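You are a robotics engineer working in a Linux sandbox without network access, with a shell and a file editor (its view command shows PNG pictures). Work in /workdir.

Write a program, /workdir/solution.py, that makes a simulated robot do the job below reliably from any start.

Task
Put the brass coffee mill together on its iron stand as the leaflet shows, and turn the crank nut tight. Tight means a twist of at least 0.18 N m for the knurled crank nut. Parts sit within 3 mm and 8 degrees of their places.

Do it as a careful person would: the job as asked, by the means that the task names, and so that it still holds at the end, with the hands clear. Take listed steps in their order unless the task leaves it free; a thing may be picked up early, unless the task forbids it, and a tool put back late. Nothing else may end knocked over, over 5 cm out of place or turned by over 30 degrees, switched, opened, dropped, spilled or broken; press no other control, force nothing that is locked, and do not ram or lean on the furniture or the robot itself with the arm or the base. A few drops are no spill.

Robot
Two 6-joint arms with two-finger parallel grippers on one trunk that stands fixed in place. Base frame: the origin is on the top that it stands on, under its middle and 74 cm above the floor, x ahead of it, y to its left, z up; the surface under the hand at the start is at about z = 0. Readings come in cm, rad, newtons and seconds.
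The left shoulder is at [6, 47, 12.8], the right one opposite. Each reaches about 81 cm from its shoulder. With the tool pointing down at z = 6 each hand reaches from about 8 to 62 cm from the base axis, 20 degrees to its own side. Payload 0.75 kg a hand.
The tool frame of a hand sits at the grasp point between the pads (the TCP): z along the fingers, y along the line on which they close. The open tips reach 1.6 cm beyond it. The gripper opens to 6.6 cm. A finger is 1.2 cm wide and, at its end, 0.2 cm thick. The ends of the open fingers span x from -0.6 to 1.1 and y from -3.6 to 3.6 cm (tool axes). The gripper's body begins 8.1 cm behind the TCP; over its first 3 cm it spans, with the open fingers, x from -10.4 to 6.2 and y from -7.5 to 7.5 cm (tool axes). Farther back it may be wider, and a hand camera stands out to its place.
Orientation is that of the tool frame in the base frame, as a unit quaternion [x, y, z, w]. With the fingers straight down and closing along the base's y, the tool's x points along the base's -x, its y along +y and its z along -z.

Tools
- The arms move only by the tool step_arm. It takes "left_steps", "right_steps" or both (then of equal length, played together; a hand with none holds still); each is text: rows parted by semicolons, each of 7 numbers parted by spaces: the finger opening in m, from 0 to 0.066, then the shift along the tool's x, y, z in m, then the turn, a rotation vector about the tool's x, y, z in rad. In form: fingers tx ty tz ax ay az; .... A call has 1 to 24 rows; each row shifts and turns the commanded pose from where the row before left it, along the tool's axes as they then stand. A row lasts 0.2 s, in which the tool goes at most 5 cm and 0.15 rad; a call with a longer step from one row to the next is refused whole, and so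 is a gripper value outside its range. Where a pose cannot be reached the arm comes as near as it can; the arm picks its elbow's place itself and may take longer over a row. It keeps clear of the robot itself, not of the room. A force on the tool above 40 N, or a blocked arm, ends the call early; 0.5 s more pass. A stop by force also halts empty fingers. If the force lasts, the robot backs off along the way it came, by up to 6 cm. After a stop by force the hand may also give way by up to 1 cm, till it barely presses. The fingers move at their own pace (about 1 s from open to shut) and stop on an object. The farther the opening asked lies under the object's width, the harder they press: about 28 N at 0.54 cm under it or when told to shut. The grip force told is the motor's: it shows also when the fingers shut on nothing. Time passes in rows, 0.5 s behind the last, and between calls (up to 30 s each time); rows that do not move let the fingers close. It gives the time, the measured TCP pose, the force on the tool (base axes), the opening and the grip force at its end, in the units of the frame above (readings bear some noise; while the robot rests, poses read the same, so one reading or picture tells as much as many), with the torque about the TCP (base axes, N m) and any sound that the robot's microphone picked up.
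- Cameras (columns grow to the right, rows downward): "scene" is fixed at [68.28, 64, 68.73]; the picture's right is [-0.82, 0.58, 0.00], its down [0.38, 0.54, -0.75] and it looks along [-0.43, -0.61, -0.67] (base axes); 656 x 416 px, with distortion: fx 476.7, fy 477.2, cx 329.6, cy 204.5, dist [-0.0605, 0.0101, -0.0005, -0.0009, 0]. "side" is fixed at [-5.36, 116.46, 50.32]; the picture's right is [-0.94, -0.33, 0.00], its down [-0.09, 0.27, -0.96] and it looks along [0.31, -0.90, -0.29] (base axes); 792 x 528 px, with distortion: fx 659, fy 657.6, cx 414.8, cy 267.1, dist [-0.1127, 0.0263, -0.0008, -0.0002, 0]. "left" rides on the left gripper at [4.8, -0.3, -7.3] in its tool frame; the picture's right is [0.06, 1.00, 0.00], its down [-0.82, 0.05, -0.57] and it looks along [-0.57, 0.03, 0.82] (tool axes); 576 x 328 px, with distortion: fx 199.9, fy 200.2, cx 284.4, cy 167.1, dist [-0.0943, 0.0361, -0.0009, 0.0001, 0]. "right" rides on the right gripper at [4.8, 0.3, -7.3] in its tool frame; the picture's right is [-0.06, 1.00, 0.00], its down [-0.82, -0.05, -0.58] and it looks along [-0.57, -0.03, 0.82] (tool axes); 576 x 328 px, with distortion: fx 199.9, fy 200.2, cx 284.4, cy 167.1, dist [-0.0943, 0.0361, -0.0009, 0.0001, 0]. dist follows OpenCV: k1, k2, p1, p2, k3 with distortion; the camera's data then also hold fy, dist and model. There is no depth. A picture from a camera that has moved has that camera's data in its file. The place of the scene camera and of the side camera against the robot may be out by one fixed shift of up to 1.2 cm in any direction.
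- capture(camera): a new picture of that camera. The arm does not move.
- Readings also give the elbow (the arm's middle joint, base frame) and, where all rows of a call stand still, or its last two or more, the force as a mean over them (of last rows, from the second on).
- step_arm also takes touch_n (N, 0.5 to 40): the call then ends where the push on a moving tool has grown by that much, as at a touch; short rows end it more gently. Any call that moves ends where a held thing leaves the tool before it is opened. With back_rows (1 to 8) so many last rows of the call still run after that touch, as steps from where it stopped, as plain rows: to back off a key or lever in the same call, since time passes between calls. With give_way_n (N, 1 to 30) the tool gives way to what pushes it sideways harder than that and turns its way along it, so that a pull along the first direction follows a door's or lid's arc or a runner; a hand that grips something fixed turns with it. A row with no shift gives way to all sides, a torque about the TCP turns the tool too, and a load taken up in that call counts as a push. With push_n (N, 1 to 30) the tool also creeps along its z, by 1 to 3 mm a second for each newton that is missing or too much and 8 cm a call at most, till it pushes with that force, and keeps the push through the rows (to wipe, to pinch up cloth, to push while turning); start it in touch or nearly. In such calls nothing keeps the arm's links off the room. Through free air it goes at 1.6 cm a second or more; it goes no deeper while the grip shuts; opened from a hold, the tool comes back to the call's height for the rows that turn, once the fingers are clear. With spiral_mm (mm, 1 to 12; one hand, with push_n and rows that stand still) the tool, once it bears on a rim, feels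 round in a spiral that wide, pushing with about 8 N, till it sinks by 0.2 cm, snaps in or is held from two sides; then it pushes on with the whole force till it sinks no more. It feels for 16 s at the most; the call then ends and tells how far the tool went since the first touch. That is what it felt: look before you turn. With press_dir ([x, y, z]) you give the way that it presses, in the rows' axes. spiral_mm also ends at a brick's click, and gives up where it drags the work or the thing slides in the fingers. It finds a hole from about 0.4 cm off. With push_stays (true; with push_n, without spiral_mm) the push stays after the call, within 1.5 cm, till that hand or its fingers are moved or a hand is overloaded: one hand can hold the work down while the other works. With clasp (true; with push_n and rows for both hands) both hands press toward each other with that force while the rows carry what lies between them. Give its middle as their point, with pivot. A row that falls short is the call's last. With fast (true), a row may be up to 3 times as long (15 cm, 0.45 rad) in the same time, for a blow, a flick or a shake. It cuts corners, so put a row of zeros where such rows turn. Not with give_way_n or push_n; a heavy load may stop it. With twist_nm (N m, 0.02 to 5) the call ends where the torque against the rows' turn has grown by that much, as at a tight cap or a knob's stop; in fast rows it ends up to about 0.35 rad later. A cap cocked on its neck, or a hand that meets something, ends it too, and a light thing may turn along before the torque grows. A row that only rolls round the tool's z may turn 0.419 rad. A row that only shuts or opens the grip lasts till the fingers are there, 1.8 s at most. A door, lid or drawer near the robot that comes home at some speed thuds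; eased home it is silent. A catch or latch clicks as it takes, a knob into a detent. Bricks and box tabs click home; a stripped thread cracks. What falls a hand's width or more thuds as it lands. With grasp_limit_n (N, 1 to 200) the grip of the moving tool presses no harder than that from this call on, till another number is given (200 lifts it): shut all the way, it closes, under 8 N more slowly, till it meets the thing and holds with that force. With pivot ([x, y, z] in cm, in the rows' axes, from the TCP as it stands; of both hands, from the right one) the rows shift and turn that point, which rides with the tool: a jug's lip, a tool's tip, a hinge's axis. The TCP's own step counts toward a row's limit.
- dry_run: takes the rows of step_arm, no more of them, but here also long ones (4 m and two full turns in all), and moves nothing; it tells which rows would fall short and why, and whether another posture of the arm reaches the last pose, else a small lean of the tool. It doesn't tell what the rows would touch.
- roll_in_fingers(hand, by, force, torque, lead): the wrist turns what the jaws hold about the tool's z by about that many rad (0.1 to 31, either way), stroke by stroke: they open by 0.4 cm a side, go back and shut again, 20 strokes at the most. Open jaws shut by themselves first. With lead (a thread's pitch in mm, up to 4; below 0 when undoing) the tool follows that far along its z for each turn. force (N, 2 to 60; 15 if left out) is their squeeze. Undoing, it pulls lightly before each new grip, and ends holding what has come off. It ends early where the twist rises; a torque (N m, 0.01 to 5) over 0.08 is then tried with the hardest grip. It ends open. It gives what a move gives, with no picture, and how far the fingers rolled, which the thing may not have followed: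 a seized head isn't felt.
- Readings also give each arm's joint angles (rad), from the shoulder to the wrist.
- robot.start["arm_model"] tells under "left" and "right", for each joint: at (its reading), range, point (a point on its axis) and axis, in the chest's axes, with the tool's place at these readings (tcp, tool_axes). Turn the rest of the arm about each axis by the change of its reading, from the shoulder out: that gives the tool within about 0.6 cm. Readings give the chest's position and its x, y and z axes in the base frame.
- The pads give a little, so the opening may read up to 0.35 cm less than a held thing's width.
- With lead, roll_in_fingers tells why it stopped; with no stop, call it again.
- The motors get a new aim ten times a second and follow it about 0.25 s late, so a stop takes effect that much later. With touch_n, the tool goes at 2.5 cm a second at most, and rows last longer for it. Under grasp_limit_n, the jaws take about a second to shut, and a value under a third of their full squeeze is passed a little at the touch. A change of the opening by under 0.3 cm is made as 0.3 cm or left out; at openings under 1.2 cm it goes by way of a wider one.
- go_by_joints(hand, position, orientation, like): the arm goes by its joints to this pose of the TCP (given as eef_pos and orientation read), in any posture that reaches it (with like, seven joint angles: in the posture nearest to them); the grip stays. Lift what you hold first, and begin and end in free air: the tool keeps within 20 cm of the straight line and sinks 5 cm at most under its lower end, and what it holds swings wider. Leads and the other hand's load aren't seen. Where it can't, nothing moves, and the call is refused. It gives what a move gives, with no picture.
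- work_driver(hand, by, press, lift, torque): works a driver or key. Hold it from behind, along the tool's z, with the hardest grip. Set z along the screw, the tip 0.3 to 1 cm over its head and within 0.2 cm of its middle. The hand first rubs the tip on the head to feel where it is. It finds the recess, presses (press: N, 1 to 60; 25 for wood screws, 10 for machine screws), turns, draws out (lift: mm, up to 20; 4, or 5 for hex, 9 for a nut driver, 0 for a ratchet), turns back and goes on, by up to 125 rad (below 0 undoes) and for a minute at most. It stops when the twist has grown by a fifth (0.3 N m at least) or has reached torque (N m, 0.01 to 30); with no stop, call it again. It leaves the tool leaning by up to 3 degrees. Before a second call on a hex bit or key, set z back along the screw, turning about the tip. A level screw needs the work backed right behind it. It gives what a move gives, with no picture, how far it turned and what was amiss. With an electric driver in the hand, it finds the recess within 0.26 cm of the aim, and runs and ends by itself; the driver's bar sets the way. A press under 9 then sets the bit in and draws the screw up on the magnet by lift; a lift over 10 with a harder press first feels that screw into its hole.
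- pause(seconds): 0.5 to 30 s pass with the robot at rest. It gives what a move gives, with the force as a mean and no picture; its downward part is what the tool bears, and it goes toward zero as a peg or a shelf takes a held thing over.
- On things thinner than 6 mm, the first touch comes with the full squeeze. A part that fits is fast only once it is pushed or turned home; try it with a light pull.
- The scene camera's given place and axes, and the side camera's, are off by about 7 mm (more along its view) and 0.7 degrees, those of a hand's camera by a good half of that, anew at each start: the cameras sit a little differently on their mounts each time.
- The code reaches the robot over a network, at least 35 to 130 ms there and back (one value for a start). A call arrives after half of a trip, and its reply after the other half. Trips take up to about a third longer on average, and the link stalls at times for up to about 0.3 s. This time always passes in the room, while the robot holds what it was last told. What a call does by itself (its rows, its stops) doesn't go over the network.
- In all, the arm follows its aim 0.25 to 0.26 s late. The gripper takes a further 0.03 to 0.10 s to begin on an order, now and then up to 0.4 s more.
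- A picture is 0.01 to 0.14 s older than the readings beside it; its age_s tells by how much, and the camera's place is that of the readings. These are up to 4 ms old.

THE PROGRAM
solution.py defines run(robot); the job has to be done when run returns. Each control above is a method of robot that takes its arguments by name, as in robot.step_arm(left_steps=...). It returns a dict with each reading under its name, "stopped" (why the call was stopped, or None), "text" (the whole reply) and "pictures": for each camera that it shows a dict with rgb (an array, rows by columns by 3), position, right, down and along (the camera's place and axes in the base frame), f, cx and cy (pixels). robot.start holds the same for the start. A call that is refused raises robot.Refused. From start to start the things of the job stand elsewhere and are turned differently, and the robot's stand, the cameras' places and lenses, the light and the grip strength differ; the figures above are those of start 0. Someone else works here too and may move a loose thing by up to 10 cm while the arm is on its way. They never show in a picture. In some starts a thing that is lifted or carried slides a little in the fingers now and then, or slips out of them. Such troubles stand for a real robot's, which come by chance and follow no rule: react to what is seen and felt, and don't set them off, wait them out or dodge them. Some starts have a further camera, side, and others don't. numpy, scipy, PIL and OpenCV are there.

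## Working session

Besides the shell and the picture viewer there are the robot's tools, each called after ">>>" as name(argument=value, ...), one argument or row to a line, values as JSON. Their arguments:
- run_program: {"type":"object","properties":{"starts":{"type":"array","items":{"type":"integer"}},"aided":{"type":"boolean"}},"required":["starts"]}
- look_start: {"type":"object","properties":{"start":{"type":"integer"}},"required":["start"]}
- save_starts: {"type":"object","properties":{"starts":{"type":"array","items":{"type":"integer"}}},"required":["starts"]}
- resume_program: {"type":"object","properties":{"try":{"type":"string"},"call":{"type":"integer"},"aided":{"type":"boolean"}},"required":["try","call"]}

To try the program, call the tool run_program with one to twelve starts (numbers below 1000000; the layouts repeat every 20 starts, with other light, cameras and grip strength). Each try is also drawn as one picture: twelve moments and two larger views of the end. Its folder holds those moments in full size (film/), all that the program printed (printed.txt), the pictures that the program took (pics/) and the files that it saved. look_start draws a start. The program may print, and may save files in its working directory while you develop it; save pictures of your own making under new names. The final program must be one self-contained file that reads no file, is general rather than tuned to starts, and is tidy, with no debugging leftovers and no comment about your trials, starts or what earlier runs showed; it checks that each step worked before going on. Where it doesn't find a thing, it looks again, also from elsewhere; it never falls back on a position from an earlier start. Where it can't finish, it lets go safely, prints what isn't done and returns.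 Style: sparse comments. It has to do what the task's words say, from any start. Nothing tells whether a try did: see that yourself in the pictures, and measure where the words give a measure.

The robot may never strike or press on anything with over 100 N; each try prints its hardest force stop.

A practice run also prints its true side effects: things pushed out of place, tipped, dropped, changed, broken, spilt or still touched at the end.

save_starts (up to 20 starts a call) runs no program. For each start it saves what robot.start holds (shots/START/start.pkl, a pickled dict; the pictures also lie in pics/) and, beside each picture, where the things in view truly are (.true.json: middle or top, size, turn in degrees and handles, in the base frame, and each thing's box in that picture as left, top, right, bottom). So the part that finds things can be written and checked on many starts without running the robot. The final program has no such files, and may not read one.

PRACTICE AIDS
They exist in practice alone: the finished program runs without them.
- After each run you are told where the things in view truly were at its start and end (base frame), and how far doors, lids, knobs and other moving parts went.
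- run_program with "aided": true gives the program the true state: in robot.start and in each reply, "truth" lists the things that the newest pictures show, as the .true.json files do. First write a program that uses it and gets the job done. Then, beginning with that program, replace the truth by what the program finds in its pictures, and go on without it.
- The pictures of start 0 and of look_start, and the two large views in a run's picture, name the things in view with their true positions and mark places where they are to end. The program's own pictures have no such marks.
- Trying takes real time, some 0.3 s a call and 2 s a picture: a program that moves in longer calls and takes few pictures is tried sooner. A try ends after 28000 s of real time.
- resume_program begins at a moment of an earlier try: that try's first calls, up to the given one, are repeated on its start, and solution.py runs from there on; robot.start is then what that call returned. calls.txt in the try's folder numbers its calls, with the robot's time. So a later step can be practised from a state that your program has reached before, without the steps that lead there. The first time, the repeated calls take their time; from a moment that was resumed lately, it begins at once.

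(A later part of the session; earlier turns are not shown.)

```bash
cd /workdir && wc -l src/*.py dev/devlib.py && cat src/a_geom.py src/b_sizes.py src/d_arm.py
```

```text
  119 src/a_geom.py
  136 src/b_shapes.py
   47 src/b_sizes.py
  146 src/c_vision.py
  129 src/c_wdetect.py
  244 src/d_arm.py
  112 src/e_map.py
  128 src/f_room.py
  110 src/g_gauge.py
  143 src/h_job.py
  225 src/i_build.py
  129 src/j_nut.py
   66 src/k_run.py
   89 dev/devlib.py
 1823 total
"""Assembles the brass coffee mill on its stand and tightens the crank nut. Lengths are in cm."""
import collections
import copy
import functools
import itertools

import cv2
import numpy as np
from scipy.spatial.transform import Rotation

rng = np.random.default_rng(0)
UP = np.array([0.0, 0.0, 1.0])
DEG = np.pi / 180


class Trouble(Exception):
    """A step did not work out."""


class Lost(Trouble):
    """A part is not where it was, or no longer in the fingers."""

    def __init__(self, name, place):
        super().__init__('the %s is not where it was' % name)
        self.name, self.place = name, place


# ---------------------------------------------------------------- geometry

def unit(v):
    return v / (np.linalg.norm(v, axis=-1, keepdims=True) + 1e-12)


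def norm(v):
    return float(np.linalg.norm(v))


def wrap(a, period=2 * np.pi):
    return (a + period / 2) % period - period / 2


def rot(v):
    return cv2.Rodrigues(np.array(v, float))[0]


def rotvec(R):
    return Rotation.from_matrix(R).as_rotvec()


def rot_y(a):
    c, s = np.cos(a), np.sin(a)
    return np.array([[c, 0, s], [0, 1, 0], [-s, 0, c]])


def rot_z(a):
    c, s = np.cos(a), np.sin(a)
    return np.array([[c, -s, 0], [s, c, 0], [0, 0, 1]])


def pose(p=(0, 0, 0), R=np.eye(3)):
    T = np.eye(4)
    T[:3, :3], T[:3, 3] = R, p
    return T


def inv(T):
    return pose(-T[:3, :3].T @ T[:3, 3], T[:3, :3].T)


def apply(T, P):
    return np.asarray(P, float) @ T[:3, :3].T + T[:3, 3]


def raised(T, dz):
    return pose((0, 0, dz)) @ T


def backed(T, distance):
    return T @ pose((0, 0, -distance))


def nudged(T, d):
    """T shifted by d[:3] and turned about its own origin by d[3:]."""
    return pose(T[:3, 3] + d[:3], rot(d[3:]) @ T[:3, :3])


def swing(a, b):
    """The shortest rotation that takes direction a to direction b."""
    k = np.cross(a, b)
    return rot(unit(k) * np.arctan2(norm(k), np.dot(a, b)))


def tilt(T):
    return float(np.arccos(np.clip(T[2, 2], -1, 1)))


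def heading(T):
    R = swing(T[:3, 2], UP) @ T[:3, :3]
    return float(np.arctan2(R[1, 0], R[0, 0]))


def level(yaw):
    return np.array([np.cos(yaw), np.sin(yaw), 0.0])


def circle(count):
    return np.array([level(2 * np.pi * k / count) for k in range(count)])


def attitude(yaw, lean):
    """Tool axes with the fingers down, leaning out towards yaw, and closing on a level line."""
    return rot_z(yaw) @ rot_y(np.pi - lean)


def facing(R):
    """The way that a tool with these axes leans out."""
    return np.arctan2(R[1, 1], R[0, 1]) - np.pi / 2


# Each part's origin is the middle of its foot; the crank's is that of its hub, with its bar along x.
SHAPES = {
    'stand': Shape(Lathe([(0, 0), (5.5, 0), (5.5, 1.1), (5.2, 1.4), (3.5, 1.4), (3.2, 3.6), (2.8, 3.6), (2.65, 3.3),
                          (2.65, 1.4), (0, 1.4)], brass=False)),
    'cup': Shape(Lathe([(0, 0), (2.45, 0), (2.55, 0.1), (2.55, 4.8), (2.34, 4.8), (2.34, 0.3), (0, 0.3)])),
    'housing': Shape(Lathe([(1.95, 0), (2.08, 0), (2.25, 0.3), (2.25, 0.8), (2.55, 0.8), (2.55, 2.6), (2.3, 2.6),
                            (2.3, 1.6), (1.95, 1)]),
                     Lathe([(0.55, 0), (1.2, 0), (1.2, 1.2), (0.65, 1.2), (0.55, 0.95)])),
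    'spindle': Shape(Lathe([(0, 0), (0.45, 0), (0.45, 1), (1.4, 1), (1.4, 1.2), (0.7, 3.07), (0.5, 3.07), (0.5, 12),
                            (0.42, 12), (0.42, 12.85), (0.29, 12.85), (0.29, 13.55), (0.2, 13.7), (0, 13.7)],
                           brass=False)),
    'ring': Shape(Lathe([(1.5, 0), (2.12, 0), (2.2, 0.1), (2.2, 2.23), (2.1, 2.4), (1.7, 2.4)], brass=False)),
    'barrel': Shape(Lathe([(2.31, 0), (2.55, 0), (2.55, 7), (2.31, 7)])),
    'bearing': Shape(Lathe([(1.9, 0), (2.1, 0), (2.25, 0.3), (2.25, 0.6), (2.55, 0.6), (2.55, 1), (1.9, 1)]),
                     Lathe([(0.53, 0), (0.9, 0), (0.9, 2.6), (0.78, 2.8), (0.53, 2.8)])),
    'cover': Shape(Lathe([(1, 0), (2.55, 0), (2.55, 0.8), (2.39, 1.15), (1.98, 1.45), (1.15, 1.7), (0.95, 1.7)])),
    'crank': Shape(Lathe([(0, 0), (1.06, 0), (1.06, 0.95), (0, 0.95)]), Box((0.9, -0.57, 0), (7.75, 0.57, 0.32)),
                   Box((-0.36, -0.36, 0.94), (0.36, 0.36, 0.96), brass=False),
                   Lathe([(0, 0.32), (0.64, 0.32), (0.98, 0.9), (0.98, 2.65), (0.6, 3.3), (0, 3.3)], (7.27, 0, 0))),
    'nut': Shape(Lathe([(0, 0), (0.9, 0), (0.9, 0.22), (1.3, 0.22), (1.3, 1.25), (0.9, 1.55), (0.45, 1.75), (0, 1.8)])),
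}
SIZE = {'stand': (5.5, 3.6), 'cup': (2.55, 4.8), 'housing': (2.55, 2.6), 'spindle': (1.4, 13.7), 'ring': (2.2, 2.4),
        'barrel': (2.55, 7.0), 'bearing': (2.55, 2.8), 'cover': (2.55, 1.7), 'crank': (1.06, 3.3), 'nut': (1.3, 1.8)}

# A finger's outline as its camera sees it, in the tool frame with the jaws shut, and the rest of what it hides.
FINGER = np.array([(1.88, 2.57, -3.76), (0.86, 0.04, 1.63), (-0.11, -0.01, 1.5), (-2.6, 0.7, -5.07)])
FINGER_SHADE = np.array([(2.6, 4.5, -4.6), (-3.2, 1.0, -6.5), (-1.0, 6.0, -6.5)])
PAD = np.array([0.35, 0.0, 1.1])


@functools.lru_cache(None)
def gripper(width):
    """Boxes in the tool frame that enclose the gripper."""
    boxes = [Box((-2.6, -7.5, -10.5), (2.2, 7.5, -8.1)), Box((-10.4, -2.4, -14), (-2.6, 2.4, -10)),
             Box((2.2, -1.8, -10.5), (6.2, 1.8, -7.2)), Box((-3.6, -3.6, -23), (3.6, 3.6, -10.5))]
    for x0, x1, thick, z0, z1 in ((-0.3, 0.9, 0.4, 0.7, 1.6), (-0.9, 1.3, 1.1, -0.8, 0.7),
                                  (-1.7, 1.7, 2.0, -2.8, -0.8), (-2.8, 2.4, 3.0, -8.1, -2.8)):
        boxes += [Box((x0, y, z0), (x1, y + thick, z1)) for y in (width / 2, -width / 2 - thick)]
    return Shape(*boxes)


# Plain solids that enclose each part, for keeping clear of it.
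BULK = {name: Shape(Drum(*size)) for name, size in SIZE.items()}
BULK.update(stand=Shape(Drum(5.5, 1.4), Drum(3.5, 3.6)), spindle=Shape(Drum(1.4, 3), Drum(0.5, 13.7)),
            crank=Shape(Drum(1.06, 0.95), Box((0.9, -0.57, 0), (7.3, 0.57, 0.32)), Drum(1, 3.3, 7.27)))


# ---------------------------------------------------------------- arm

UPPER, FORE, HAND, KINK = 30.594, 30.0, 19.97, 0.1974
Q_LOW = np.array([-2.9, -1.6, 0.5, -2.0, 0.3, -2.9])
Q_HIGH = np.array([2.9, 1.17, 2.75, 2.0, 2.12, 2.9])
SLACK = np.array([5, 8, 6.5, 1.5, 1, 2.5]) * 1e-3  # how far friction lets each joint trail
# Doubt about the joints' zeros, their sag under gravity and the turn of the camera on its mount.
FLAW_SD = np.array([0.02, 0.02, 0.025, 0.05, 0.04, 0.05, 0.02, 0.02, 0.015, 0.008, 0.008, 0.008])


def chain(shoulder, q):
    """The tool's pose, and a point and the direction of each joint's axis."""
    A = rot_z(q[0])
    F = A @ rot_y(q[1] + q[2])
    G = F @ rot_z(q[3])
    R = G @ rot_y(q[4]) @ rot_z(q[5])
    elbow = shoulder + A @ rot_y(q[1] + KINK)[:, 2] * UPPER
    wrist = elbow + F[:, 2] * FORE
    return (pose(wrist + R[:, 2] * HAND, R), np.array([shoulder, shoulder, elbow, wrist, wrist, wrist]),
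            np.array([UP, A[:, 1], A[:, 1], F[:, 2], G[:, 1], R[:, 2]]))


def solve(shoulder, T):
    """Joint angles for a tool pose, elbow up; the arm is stretched out where the pose is too far."""
    w = T[:3, 3] - T[:3, 2] * HAND - shoulder
    d = np.clip(norm(w), 2.0, UPPER + FORE)
    turn, slope = np.arctan2(w[1], w[0]), np.arctan2(np.hypot(w[0], w[1]), w[2])
    a = slope - np.arccos(min(1, (UPPER ** 2 + d * d - FORE ** 2) / (2 * UPPER * d)))
    b = slope + np.arccos(min(1, (FORE ** 2 + d * d - UPPER ** 2) / (2 * FORE * d)))
    M = (rot_z(turn) @ rot_y(b)).T @ T[:3, :3]
    return np.array([turn, a - KINK, b - a + KINK, np.arctan2(M[1, 2], M[0, 2]),
                     np.arccos(np.clip(M[2, 2], -1, 1)), np.arctan2(M[2, 1], -M[2, 0])])


def flaw_basis(q):
    """How the joints' true angles depend on the arm's flaws."""
    B = np.eye(6, 9)
    B[1, 6] = (UPPER * np.sin(q[1] + KINK) + FORE * np.sin(q[1] + q[2])) / 50
    B[2, 7] = np.sin(q[1] + q[2])
    B[4, 8] = np.sin(q[1] + q[2] + q[4])
    return B


def strain(q):
    """How awkward a posture is; infinite beyond the joints' ranges."""
    if ((q < Q_LOW) | (q > Q_HIGH)).any():
        return np.inf
    return (10 * max(0, 0.8 - q[2]) + 6 * max(0, 0.55 - q[4]) + 6 * max(0, q[4] - 1.95) + 6 * max(0, q[2] - 2.5)
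            + 0.6 * q[3] ** 2 + 0.3 * q[5] ** 2)


class Arm:
    def __init__(self, robot, side):
        self.robot, self.side = robot, side
        self.part, self.hold, self.grip_width = None, None, 0.0
        start = robot.start
        self.shoulder = np.array(start['arm_model'][side]['point'][1]) + start['chest position']
        self.flaws = np.zeros(12)
        self.read(start)
        self.aim, self.lag, self.way = self.q.copy(), np.zeros(6), np.zeros(6)
        self.opening = min(self.width, 6.6)
        self.view = View(start['pictures'][side])
        self.mount = self.given_mount = inv(self.reading) @ self.view.T

    def read(self, reply):
        self.reply = reply
        R = Rotation.from_quat(reply[self.side + '_orientation']).as_matrix()
        self.reading = pose(reply[self.side + '_eef_pos'], R)
        self.q = solve(self.shoulder, self.reading)
        self.width = reply[self.side + '_width']

    def true_chain(self, q):
        return chain(self.shoulder, q + flaw_basis(q) @ self.flaws[:9])

    @property
    def tool(self):
        return self.true_chain(self.q)[0]

    def camera(self, q):
        """The camera's pose, turned on its mount about the grasp point, where the fingers fix it."""
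        return self.true_chain(q)[0] @ pose(R=rot(self.flaws[9:])) @ self.mount

    def jacobian(self, q, point):
        _, points, axes = self.true_chain(q)
        return np.vstack([np.cross(axes, point - points).T, axes.T])

    def joints(self, T):
        true = solve(self.shoulder, T)
        q = true - flaw_basis(true) @ self.flaws[:9]
        return true - flaw_basis(q) @ self.flaws[:9]

    def nearest(self, T):
        """Joint angles for this pose, drawn in towards the shoulder as far as the reach demands."""
        inward = -level(self.azimuth(T[:3, 3]))
        for k in range(40):
            q = self.joints(pose(inward * k * 0.5) @ T)
            if q[2] > 0.65:
                break
        return np.clip(q, Q_LOW + 0.02, Q_HIGH - 0.02)

    def azimuth(self, point):
        return float(np.arctan2(point[1] - self.shoulder[1], point[0] - self.shoulder[0]))

    def over(self, point, lean, turn=0.0):
        return pose(point, attitude(self.azimuth(point) + turn * DEG, lean * DEG))

    def at_side(self, x, y, z, lean):
        return self.over(np.array([x, y * np.sign(self.shoulder[1]), z]), lean)

    @property
    def shape(self):
        return gripper(round(self.width if self.part else self.opening, 1))

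    def skin(self, q):
        """Points on the hand, on what it holds and under the forearm."""
        T, joints, _ = self.true_chain(q)
        held = [apply(T @ self.hold, BULK[self.part].skin)] if self.part else []
        return np.vstack([apply(T, self.shape.skin), np.linspace(joints[2], joints[3], 8) - 4 * UP, *held])

    def play(self, aims, **options):
        """Sends the arm through these joint aims, one row each; says whether it ran through."""
        rows = []
        for aim in aims:
            a, b = (chain(self.shoulder, q)[0] for q in (self.aim, aim))
            step = inv(a) @ b
            turn = rotvec(step[:3, :3])
            n = int(max(norm(step[:3, 3]) / 4.8, norm(turn) / 0.145) / (3 if options.get('fast') else 1)) + 1
            for i in range(n):
                rows.append(np.r_[self.opening / 100, rot(-turn * i / n) @ step[:3, 3] / n / 100, turn / n])
            self.aim = np.array(aim)
        for k in range(0, len(rows), 24):
            text = '; '.join(' '.join('%.7f' % v for v in row) for row in rows[k:k + 24])
            before = self.tool
            self.read(self.robot.step_arm(**{self.side + '_steps': text}, **options))
            if self.reply['stopped']:
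                self.resync()
            if self.part and self.width < self.grip_width - 0.7:
                name, self.part = self.part, None
                raise Lost(name, (before[:3, 3] + self.tool[:3, 3]) / 2)
            if self.reply['stopped']:
                return False
        return True

    def resync(self):
        self.aim, self.lag, self.way = self.q.copy(), np.zeros(6), np.zeros(6)

    def follow(self, path, **options):
        """Moves through these joint angles, leading each joint by as much as it trails."""
        aims, last = [], self.q
        for q in path:
            way = np.where(np.abs(q - last) > 6e-4, np.sign(q - last), self.way)
            self.lag = self.lag + (way - self.way) * SLACK
            self.way, last = way, q
            aims.append(q + self.lag)
        done = self.play(aims, **options)
        if done:
            self.lag = self.aim - self.q
            if np.abs(self.lag).max() > 0.08:
                self.resync()
                return False
        return done

    def line(self, T, step=2.0):
        """Joint angles along the straight way to T."""
        now = self.tool
        d = np.r_[T[:3, 3] - now[:3, 3], rotvec(T[:3, :3] @ now[:3, :3].T)]
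        n = int(max(norm(d[:3]) / step, norm(d[3:]) / (0.04 * step))) + 1
        return [self.joints(nudged(now, d * (i + 1) / n)) for i in range(n)]

    def wrist_step(self, q, point, shift):
        """The change of the light wrist joints that shifts a point of the tool sideways."""
        J = self.jacobian(q, apply(self.true_chain(q)[0], point))[[0, 1, 5], 3:]
        return np.r_[0, 0, 0, np.linalg.solve(J.T @ J + 1e-3 * np.eye(3), J.T @ np.r_[shift[:2], 0])]

    def settle(self, T, point, within, height, askew=1.5 * DEG):
        """Brings a point of the tool to where it lies in the pose T. Joints stick and slip, so it gets less strict."""
        for slack in np.linspace(1, 2.5, 12):
            now = self.tool
            miss = apply(T, point) - apply(now, point)
            skew = norm(rotvec(T[:3, :3] @ now[:3, :3].T))
            if abs(miss[2]) > height * slack or norm(miss[:2]) > 0.4 or skew > askew * slack:
                self.follow(self.line(T, min(1.5, 0.1 + norm(miss) / 2.5 + 5 * skew)))
            elif norm(miss[:2]) > within * slack:
                self.follow([self.q + self.wrist_step(self.q, point, 0.9 * miss)])
            else:
                break

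    def lower(self, point, depth, mouth=None):
        """Takes a point of the tool down, this deep or until it is held up; returns how deep it got.

        It passes the mouth of an opening by the shoulder alone, since every joint that moves adds scatter."""
        top, asked, gone, lag = apply(self.tool, point), 0.0, 0.0, self.lag
        line = top if mouth is None else mouth
        while gone < depth - 0.08 and asked - gone < 0.7:
            here = apply(self.tool, point)
            step = np.clip(depth - gone, 0.15, 1.4 if 1.0 < gone < depth - 1.6 else 0.35)
            if mouth is not None and here[2] > mouth[2] - 0.25:
                arc = self.jacobian(self.q, here)[:3, 1]
                if here[2] > mouth[2] + 0.15:
                    shift = mouth + arc * (here[2] - mouth[2]) / arc[2] - here
                    self.settle(pose(shift) @ self.tool, point, 0.04, 0.5)
                q = self.q + [0, -step / arc[2], 0, 0, 0, 0]
            else:
                q = self.joints(raised(self.tool, -step))
                q = q + self.wrist_step(q, point, 0.8 * (line - here))
            if not self.follow([(self.q + q) / 2, q]):
                return top[2] - apply(self.tool, point)[2]
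            asked, before, gone = asked + step, gone, top[2] - apply(self.tool, point)[2]
            if gone - before > 0.7 * step:
                asked, lag = gone, self.lag
        if asked - gone > 0.3:
            self.lag = lag
            self.follow([self.q])
        return gone

    @property
    def twist(self):
        """The torque that the last joint puts into a clockwise turn, its own friction included."""
        return -float(np.dot(self.reply[self.side + '_wrist_torque'], self.reading[:3, 2]))

    def jaws(self, opening, **options):
        self.opening = float(np.clip(opening, 0, 6.6))
        return self.play([self.aim], **options)

    def let_go(self, opening):
        self.part = None
        self.jaws(opening)
        self.follow([self.nearest(backed(self.tool, d)) for d in (1, 2, 3, 4)])

    def look(self):
        view = View(self.robot.capture(camera=self.side)['pictures'][self.side])
        q = solve(self.shoulder, view.T @ inv(self.given_mount))
        self.q, self.lag = q, self.lag + self.q - q
        view.arm, view.q, view.T = self, q.copy(), self.camera(q)
        view.mask_fingers(self.tool, self.width)
        self.view = view
        return view

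    def find_mount(self, views):
        for view in views:
            view.T = self.mount
        self.mount = pose(-find_fingers(views, self.width)) @ self.mount
```

```bash
cd /workdir && cat src/i_build.py
```

```text
# ---------------------------------------------------------------- building the mill

class Step:
    """How a part is held and where it goes; heights are those of its foot over the stand's.

    gates lists what it has to be threaded onto: the mate, the height at which they meet, and the aim's allowance."""

    def __init__(self, seat, gates, grip_height, leans, width):
        self.seat, self.gates, self.grip_height, self.leans, self.width = seat, gates, grip_height, leans, width
        self.opening = min(6.6, width + 2.0)
        self.hover = gates[0][1] + 2.5
        self.watch_height = 8.0 if seat < 10 else 18.0


TIP = 19.3
STEPS = {
    'cup': Step(1.4, [('stand', 3.6, 0.25)], 3.4, (20, 10, 30, 40), 5.1),
    'housing': Step(5.4, [('cup', 6.2, 0.25)], 1.8, (20, 10, 30, 40), 5.1),
    'spindle': Step(5.6, [('housing', 6.6, 0.2)], 5.5, (32, 40), 1.0),
    'ring': Step(7.0, [('spindle', TIP, 0.5), ('housing', 8.0, 0.2)], 2.0, (32, 40), 4.4),
    'barrel': Step(8.0, [('spindle', TIP, 0.6), ('ring', 9.4, 0.2)], 5.3, (25, 15, 35, 45), 5.1),
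    'bearing': Step(14.4, [('spindle', TIP, 0.2), ('barrel', 15.0, 0.15)], 2.15, (20, 10, 30, 40), 1.8),
    'cover': Step(15.4, [('spindle', TIP, 0.35), ('bearing', 17.2, 0.2)], 0.0, (15, 5, 25, 35), 5.1),
    'crank': Step(17.6, [('spindle', TIP, 0.15), ('spindle', 18.45, 0.25)], 0.0, (15, 5, 25, 35), 2.1),
    'nut': Step(19.0, [('crank', TIP, 0.15)], 0.85, (10, 0, 20, 30), 2.6),
}
OUT_OF_REACH = 30


def grip_pose(name, yaw, lean):
    """The tool's pose in a part's frame, with the fingertips clear of what the part stands on."""
    height = max(STEPS[name].grip_height, 0.12 + 0.5 * np.cos(lean) + 0.55 * np.sin(lean))
    return pose(height * UP, attitude(yaw, lean)) @ pose(-PAD)


class Builder:
    """Takes the parts one by one and puts them on the tower."""

    def __init__(self, scout):
        self.scout, self.room, self.map, self.stack = scout, scout.room, scout.map, scout.room.stack
        self.square = 0.0

    def holding(self, arm, hold, foot, turn=0.0):
        """The tool's pose that holds a part upright at this point, the crank in line with the spindle's square."""
        yaw = self.square + turn if arm.part == 'crank' else arm.azimuth(foot) - facing(hold[:3, :3].T)
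        return pose(foot, rot_z(yaw)) @ inv(hold)

    def postures(self, arm, name, hold):
        """The arm's joint angles as it takes a part down to its seat."""
        heights = np.linspace(STEPS[name].hover, STEPS[name].seat, 3)
        return [arm.joints(self.holding(arm, hold, apply(self.room.stand, h * UP))) for h in heights]

    def placing_cost(self, arm, name, hold):
        return min(OUT_OF_REACH, max(strain(q) for q in self.postures(arm, name, hold)))

    def grip_cost(self, arm, name, G):
        cost = (strain(arm.joints(G)) + strain(arm.joints(backed(G, 6)))) / 2
        if cost < np.inf:
            P = np.vstack([apply(backed(G, d), gripper(STEPS[name].opening).skin) for d in (0, 3, 6)])
            room = self.room.distance(P, [name]).min()
            cost += 1.5 * max(0, 2.2 - room) ** 2 + 40 * max(0, 0.4 - room)
            cost += 30 * max(0, 0.05 - self.room.above_floor(P).min())
        return cost

    def choose_grip(self, name, T):
        """The cost, the arm and the grip that are best for a part that lies at T."""
        options, leans = [], STEPS[name].leans
        for arm, lean in itertools.product(self.room.arms, leans):
            placing = self.placing_cost(arm, name, inv(grip_pose(name, 0, lean * DEG))) + abs(lean - leans[0]) / 15
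            for yaw in range(0, 360, 180 if name == 'crank' else 15):
                grip = grip_pose(name, yaw * DEG, lean * DEG)
                options.append((self.grip_cost(arm, name, T @ grip) + placing, arm, grip))
        return min(options, key=lambda option: option[0])

    def aim_crank(self, arm):
        """Of the four ways that the crank fits, takes one that the arm can manage and that leaves the nut free."""
        options = []
        for self.square in self.square + np.arange(4) * np.pi / 2:
            self.stack['crank'] = pose(STEPS['crank'].seat * UP, rot_z(self.square))
            nut = self.choose_grip('nut', self.map.spots['nut'].T)[0] if 'nut' in self.map.spots else 0
            options.append((self.placing_cost(arm, 'crank', arm.hold) + min(nut, 20), self.square))
            del self.stack['crank']
        self.square = min(options)[1]

    def take(self, name):
        """Picks a part up; returns the arm that holds it."""
        self.scout.search([name])
        if name not in self.map.spots:
            raise Trouble('the %s is nowhere to be seen' % name)
        spot, step = self.map.spots[name], STEPS[name]
        cost, arm, grip = self.choose_grip(name, spot.T)
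        note('grip', name, arm.side, 'lean %.0f' % (np.arccos(-grip[2, 2]) / DEG), 'cost %.1f' % cost, arm.joints(spot.T @ grip))  # DEV
        if cost == np.inf:
            raise Trouble('the %s is out of reach' % name)
        busy = [arm.joints(backed(spot.T @ grip, d)) for d in (0, 6)] + self.postures(arm, name, inv(grip))
        self.scout.watch(self.room.other(arm), step.watch_height, busy)
        arm.opening = step.opening
        self.room.go(arm, backed(spot.T @ grip, 6))
        flat = spot.floor is not None or name == 'spindle'
        for shift, back in ((0.4, 2.0), (0.2, 0.0)):
            spot.T = self.scout.sight(arm, name, spot.T, shift, 0.015 if flat else shift / 4)
            arm.settle(backed(spot.T @ grip, back), PAD, 0.08 + back / 10, 0.12 + back / 5)
        note_grasp(arm, name, spot.T @ grip)  # DEV
        arm.jaws(0)
        if abs(arm.width + 0.15 - step.width) > 0.45:
            arm.let_go(step.opening)
            raise Lost(name, spot.T[:3, 3])
        if name == 'spindle' and self.room.holder is None:
            self.room.holder = spot.T
        self.map.vacate(name)
        arm.part, arm.hold, arm.grip_width = name, inv(arm.tool) @ spot.T, arm.width
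        arm.follow([arm.nearest(raised(arm.tool, dz)) for dz in (0.8, 1.6, 2.6, 4.0)])
        view = arm.look()
        found = best_fit(view, SHAPES[name], arm.tool @ arm.hold, spread_of(name, 0.2, 0.05), held=True)
        overlay(view, [found])  # DEV
        note('held', name, arm.width, (inv(arm.tool) @ found.T - arm.hold)[:3, 3], 'tilt %.0f score %.2f' % (tilt(found.T) / DEG, found.score), tstr(name))  # DEV
        if found.score > 0.4:
            arm.hold = inv(arm.tool) @ found.T
        if name == 'crank':
            self.aim_crank(arm)
        return arm

    def set_down(self, arm):
        """Puts the held part where both hands can get at it, or the spindle back in its holder."""
        name, room, options = arm.part, self.room, []
        places = apply(room.board, [(x, y, BOARD_TOP) for x in range(-10, 11, 2) for y in range(-24, 25, 2)])
        for foot in [room.holder[:3, 3]] if name == 'spindle' else places:
            T = pose(foot, rot_z(arm.azimuth(foot) - facing(arm.hold[:3, :3].T)))
            P = apply(T, BULK[name].skin)
            cost = 2 * max(0, 5 - room.distance(P, [name]).min()) + 0.1 * norm(foot[:2] - (25, 0))
            cost += 10 * (room.above_floor(P).max() > SIZE[name][1] + 0.1)
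            options.append((cost + min(OUT_OF_REACH, self.grip_cost(arm, name, T @ inv(arm.hold))), T))
        T = min(options, key=lambda option: option[0])[1]
        room.park(room.other(arm))
        room.go(arm, raised(T, 4) @ inv(arm.hold))
        arm.settle(raised(T, 1.6) @ inv(arm.hold), arm.hold[:3, 3], 0.05, 0.2)
        arm.lower(arm.hold[:3, 3], 2.2)
        self.map.spots[name] = Spot(name, arm.tool @ arm.hold)
        arm.let_go(STEPS[name].opening)

    def align(self, gauge, mate, height, allowance, attempt):
        """Brings the held part over its mate, just above this height; returns the point to aim its foot at."""
        arm = gauge.arm
        aside = level(2.4 * attempt) * 0.03 * attempt * (attempt > 1)
        turn = 7 * DEG * ((attempt + 1) // 2) * (-1) ** attempt
        for tries in range(8):
            part, target = gauge(arm.tool @ arm.hold, mate, height)
            miss = part[:3, 3] - target - aside
            over = np.clip(miss[2], 0.55, min(0.6 + norm(miss[:2]), 2.0))
            goal = self.holding(arm, arm.hold, target + aside + over * UP, turn)
            skew = norm(rotvec(goal[:3, :3] @ arm.tool[:3, :3].T))
            close = norm(miss[:2]) < allowance + 0.02 * tries and 0.22 < miss[2] < 0.7 + 3 * allowance
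            if close and skew < (2.5 + 0.5 * tries) * DEG:
                return target + aside
            if strain(arm.joints(goal)) == np.inf:
                break
            arm.settle(goal, arm.hold[:3, 3], 0.06 + 0.1 * norm(miss[:2]), 0.2 + 0.1 * norm(miss[:2]))
        raise Trouble('the %s cannot be lined up' % gauge.name)

    def thread(self, gauge, gate, end, last):
        """Takes the held part through a gate and down to the height end."""
        arm, (mate, height, allowance) = gauge.arm, gate
        for attempt in range(7):
            mouth = self.align(gauge, mate, height, allowance, attempt)
            foot = height + (arm.tool @ arm.hold)[2, 3] - mouth[2]
            for again in range(3):
                foot -= arm.lower(arm.hold[:3, 3], foot - end, mouth)
                note('lowered to %.2f of %.2f' % (foot, end))  # DEV
                if foot < end + 0.25 and not last:
                    return
                part, mouth = gauge(arm.tool @ arm.hold, mate, height)
                miss = part[:3, 3] - mouth
                foot = height + miss[2]
                # A part that is well in sinks the rest of the way by itself, once the fingers are off it.
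                if foot < min(end + (0.8 if again and last else 0.3), height - 0.05) and norm(miss[:2]) < 0.25:
                    return
                if miss[2] > -0.25:
                    break
                arm.settle(self.holding(arm, arm.hold, mouth + miss[2] * UP), arm.hold[:3, 3], 0.05, 0.3)
        raise Trouble('the %s does not go on' % gauge.name)

    def put_on(self, arm):
        name, step = arm.part, STEPS[arm.part]
        hover = apply(self.room.stand, step.hover * UP)
        if norm((arm.tool @ arm.hold)[:2, 3] - hover[:2]) > 2:
            self.room.go(arm, self.holding(arm, arm.hold, hover - 4 * level(arm.azimuth(hover))))
        self.scout.watch(self.room.other(arm), step.watch_height, self.postures(arm, name, arm.hold))
        gauge = Gauge(self.room, arm, name)
        ends = [min(low[1] + 0.6, high[1] - 0.5) for high, low in zip(step.gates, step.gates[1:])] + [step.seat]
        try:
            for gate, end in zip(step.gates, ends):
                if end == step.seat or (arm.tool @ arm.hold)[2, 3] - self.room.stand[2, 3] > gate[1] - 0.4:
                    self.thread(gauge, gate, end, end == step.seat)
            part = arm.tool @ arm.hold
        except Lost as lost:
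            if lost.name != name:
                raise
            part = pose(apply(gauge.towers[arm], step.seat * UP), (arm.tool @ arm.hold)[:3, :3])
        arm.let_go(step.opening)
        self.check_seat(gauge, part)

    def check_seat(self, gauge, part):
        name, step = gauge.name, STEPS[gauge.name]
        part, seat = gauge(part, step.gates[-1][0], step.seat)
        miss = part[:3, 3] - seat
        if gauge.score < 0.42 or miss[2] < -0.45:
            raise Lost(name, seat)
        if norm(miss[:2]) > 0.35 or miss[2] > 0.4 or tilt(part) > (14 if name in ('crank', 'nut') else 6) * DEG:
            self.map.spots[name] = Spot(name, part)
            raise Trouble('the %s is not on its seat' % name)
        self.stack[name] = pose([*(inv(gauge.tower) @ part)[:2, 3], step.seat], part[:3, :3])

    def add(self, name):
        self.scout.search(['stand'])
        if 'stand' not in self.map.spots:
            raise Trouble('the stand is nowhere to be seen')
        arm = next((arm for arm in self.room.arms if arm.part == name), None) or self.take(name)
        if self.placing_cost(arm, name, arm.hold) == OUT_OF_REACH:
            self.set_down(arm)
            raise Trouble('the %s has to be taken with another grip' % name)
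        self.put_on(arm)
        if name == 'cover':
            self.square = self.scout.find_square(arm)
```

```bash
cd /workdir && cat src/j_nut.py src/k_run.py
```

```text
# ---------------------------------------------------------------- tightening the nut

TWIST = 0.27  # N m, with some to spare over the 0.18 that is asked
NUT_OPENING = 4.0


class Tightener:
    """One hand turns the nut, stroke by stroke, while the other bars the crank's way so that the spindle stays."""

    def __init__(self, scout):
        self.scout, self.room = scout, scout.room
        self.nut = (self.room.stand @ self.room.stack['nut'])[:3, 3]
        self.arm = min(self.room.arms, key=lambda arm: norm(arm.shoulder - self.nut))
        self.lean, self.yaws = self.sweep()
        self.idle = []

    def on_nut(self, yaw, lean=None):
        """The tool's pose with the pads on the knurl and the fingertips just above the crank's hub."""
        return self.arm.over(self.nut + 0.55 * UP, self.lean if lean is None else lean, yaw / DEG) @ pose(-PAD)

    def sweep(self):
        """The hand's lean and the yaws that it can pass, clockwise, on the side away from the other hand."""
        sweeps, side = [], np.sign(self.arm.shoulder[1])
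        for lean in (0, 4, 8, 12, 16, 20, 25):
            yaws = [0.0]
            for step, count in ((0.14 * side, 15), (-0.14 * side, 3)):
                for yaw in step * np.arange(1, count + 1):
                    q = self.arm.joints(self.on_nut(yaw, lean))
                    if strain(q) == np.inf or q[2] < 0.58:
                        break
                    yaws.append(yaw)
            sweeps.append((min(np.ptp(yaws), 2.0) - lean / 25, lean, sorted(yaws, reverse=True)))
        return max(sweeps)[1:]

    def brace(self):
        """Puts the other hand's shut fingers on the circle of the crank's knob."""
        arm, room, options = self.arm, self.room, []
        post, axis = room.other(arm), apply(room.stand, 19.4 * UP)
        swept = np.vstack([arm.skin(arm.joints(self.on_nut(yaw))) for yaw in self.yaws])
        post.opening = 0.0
        for turn, lean in itertools.product((90, 75, 105, 60, 120, 45), (48, 55, 40)):
            way = arm.azimuth(axis) - np.sign(arm.shoulder[1]) * turn * DEG
            point = axis + 7.3 * level(way)
            T = post.over(point, lean, wrap(way + np.pi - post.azimuth(point)) / 2 / DEG) @ pose((-PAD[0], 0, 0))
            free = min(room.distance(post.skin(post.joints(backed(T, d)))).min() for d in (0, 2, 4))
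            tight = max(0, 2 - room.from_arm(post, post.joints(T), swept).min()) + 5 * max(0, 1.5 - free)
            options.append((strain(post.joints(T)) + abs(turn - 90) / 30 + abs(lean - 48) / 10 + 2 * tight, T))
        T = min(options, key=lambda option: option[0])[1]
        note('post', post.joints(T), 'cost %.1f' % min(o[0] for o in options))  # DEV
        room.go(post, backed(T, 4), False)
        post.settle(T, PAD, 0.2, 0.2)

    def roll(self, yaws, **options):
        """Turns the hand from the first of these yaws through the others, about its pads; returns how far it got."""
        arm, start = self.arm, facing(self.arm.tool)
        steps = [arm.joints(self.on_nut(yaw) @ pose((PAD[0], 0, 0))) for yaw in yaws]
        path, pads = [arm.q + q - steps[0] for q in steps[1:]], apply(arm.tool, PAD)
        arm.follow([q + arm.wrist_step(q, PAD, pads - apply(arm.true_chain(q)[0], PAD)) for q in path], **options)
        asked = yaws[-1] - yaws[0]
        return yaws[0] + asked / 2 + wrap(facing(arm.tool) - start - asked / 2)

    def grip(self, yaw, depth):
        """Looks at the nut between the open fingers, centres them on it and shuts them."""
        arm, view = self.arm, self.arm.look()
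        found = best_fit(view, SHAPES['nut'], pose(self.nut), spread_of('nut', 0.2, 0.02, 0.15), held=True)
        overlay(view, [found])  # DEV
        if found.score < 0.4:
            raise Lost('nut', self.nut)
        self.nut = np.r_[apply(found.T, 0.7 * UP)[:2], (found.T[2, 3] + self.nut[2]) / 2]
        arm.settle(self.on_nut(yaw), PAD, 0.07, depth, 3 * DEG)
        arm.jaws(0)
        note('nut', found.T[:3, 3], '%.2f' % found.score, apply(arm.tool, PAD) - self.nut - 0.55 * UP, arm.width, tstr('nut'), 'crank', TRUTH.get('crank', {}).get('yaw'))  # DEV

    def spin(self):
        """A whole stroke, for a nut that runs freely; returns the yaw at its end and the twist that it met."""
        yaw = self.roll(self.yaws, twist_nm=0.14)
        if self.arm.reply['stopped']:
            return yaw, 0.14
        self.idle.append(self.arm.twist)
        return yaw, self.arm.twist - self.friction

    def press(self, yaw):
        """Turns on in small steps, reading the twist after each; returns the yaw at the end and that twist."""
        twist, end, log = 0.0, max(yaw - 1.1, self.yaws[-1]), []
        while twist < TWIST and yaw > end + 0.03 and self.arm.width > 1.5:
            step = np.clip((TWIST - twist) / 1.6, 0.035, 0.14)
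            yaw = min(self.roll([yaw, yaw - step]), yaw - 0.2 * step)
            twist = self.arm.twist - self.friction
            log.append('%.0f:%.2f' % (yaw / DEG, twist))  # DEV
        note('press', ' '.join(log), self.arm.width, apply(self.arm.tool, PAD) - self.nut)  # DEV
        if self.arm.width < 1.5:
            return yaw, 0.1
        return self.roll([yaw, yaw + 0.01 + 0.45 * max(twist, 0)]), twist

    @property
    def friction(self):
        """What the wrist reads while the nut runs freely."""
        return float(np.median(self.idle[:9])) if self.idle else 0.1

    def run(self):
        arm, room, yaws = self.arm, self.room, self.yaws
        note('sweep', arm.side, self.lean, yaws[0], yaws[-1])  # DEV
        room.park(room.other(arm))
        arm.opening = NUT_OPENING
        room.go(arm, backed(self.on_nut(yaws[len(yaws) // 2]), 3))
        self.brace()
        arm.follow(arm.line(backed(self.on_nut(yaws[0]), 3), 3))
        self.nut = self.scout.sight(arm, 'nut', pose(self.nut), 0.4, 0.02)[:3, 3]
        arm.settle(raised(self.on_nut(yaws[0]), 0.2), PAD, 0.15, 0.2)
        # The last strokes are made with the jaws closing along the push that the barred crank puts on the nut.
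        firm_start = np.clip(np.sign(arm.shoulder[1]) * np.pi / 2 + 0.45, min(yaws[-1] + 1.1, yaws[0]), yaws[0])
        firm, start, turned, reached = False, yaws[0], 0.0, 0
        while reached < 2:
            if turned > 26 * np.pi:
                raise Trouble('the nut does not get tight')
            self.grip(start, 0.12 if firm else 0.25)
            yaw, twist = self.press(start) if firm else self.spin()
            turned += max(start - yaw, 0.5)
            note('stroke %.0f total %.0f twist %.2f friction %.2f' % ((start - yaw) / DEG, turned / DEG, twist, self.friction), arm.width)  # DEV
            reached = reached + 1 if twist >= TWIST else 0
            arm.jaws(NUT_OPENING)
            firm = twist > (0.05 if firm else 0.08)
            start = firm_start if firm else yaws[0]
            if reached < 2:
                self.roll(np.linspace(yaw, start, 2 + int(abs(start - yaw) / 0.4)), fast=True)
        arm.let_go(NUT_OPENING + 0.6)
        room.other(arm).let_go(0)


# ---------------------------------------------------------------- the job

class Job:
    def __init__(self, robot):
        self.room = Room([Arm(robot, 'left'), Arm(robot, 'right')])
        self.scout = Scout(self.room)
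        self.builder = Builder(self.scout)
        self.tight = False

    @property
    def missing(self):
        return [name for name in STEPS if name not in self.room.stack]

    def recover(self, trouble):
        """Frees the empty hands, and looks for a part that has gone from its place."""
        for arm in self.room.arms:
            if not arm.part and arm.opening < 6.6:
                arm.let_go(min(6.6, arm.grip_width + 2))
        if isinstance(trouble, Lost):
            if trouble.name != 'stand':
                self.room.stack.pop(trouble.name, None)
            self.room.map.vacate(trouble.name)
            self.scout.search([trouble.name], near=trouble.place)

    def run(self):
        self.scout.survey()
        setbacks, trouble = collections.Counter(), None
        while not self.tight:
            try:
                if trouble:
                    self.recover(trouble)
                checkpoint(self, (self.missing + ['tighten'])[0])  # DEV
                if self.missing:
                    self.builder.add(self.missing[0])
                else:
                    Tightener(self.scout).run()
                    self.tight = True
                trouble = None
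            except Trouble as error:
                trouble = error
                print('Setback:', trouble)
                note('setback')  # DEV
                setbacks[len(self.missing)] += 1
                if setbacks[len(self.missing)] > 5:
                    raise
        checkpoint(self, 'end')  # DEV

    def withdraw(self):
        """Sets down what is still held and takes both hands clear."""
        for arm in sorted(self.room.arms, key=lambda arm: not arm.part):
            try:
                if arm.part:
                    self.builder.set_down(arm)
                self.room.park(arm)
            except Trouble as trouble:
                print('Not done:', trouble)


def run(robot):
    job = Job(robot)
    try:
        job.run()
        print('The mill is put together and its nut is tight.')
    except (Trouble, robot.Refused) as trouble:
        print('Not done:', ', '.join(['put on the ' + name for name in job.missing] + ['tighten the nut']), '-', trouble)
    job.withdraw()
```

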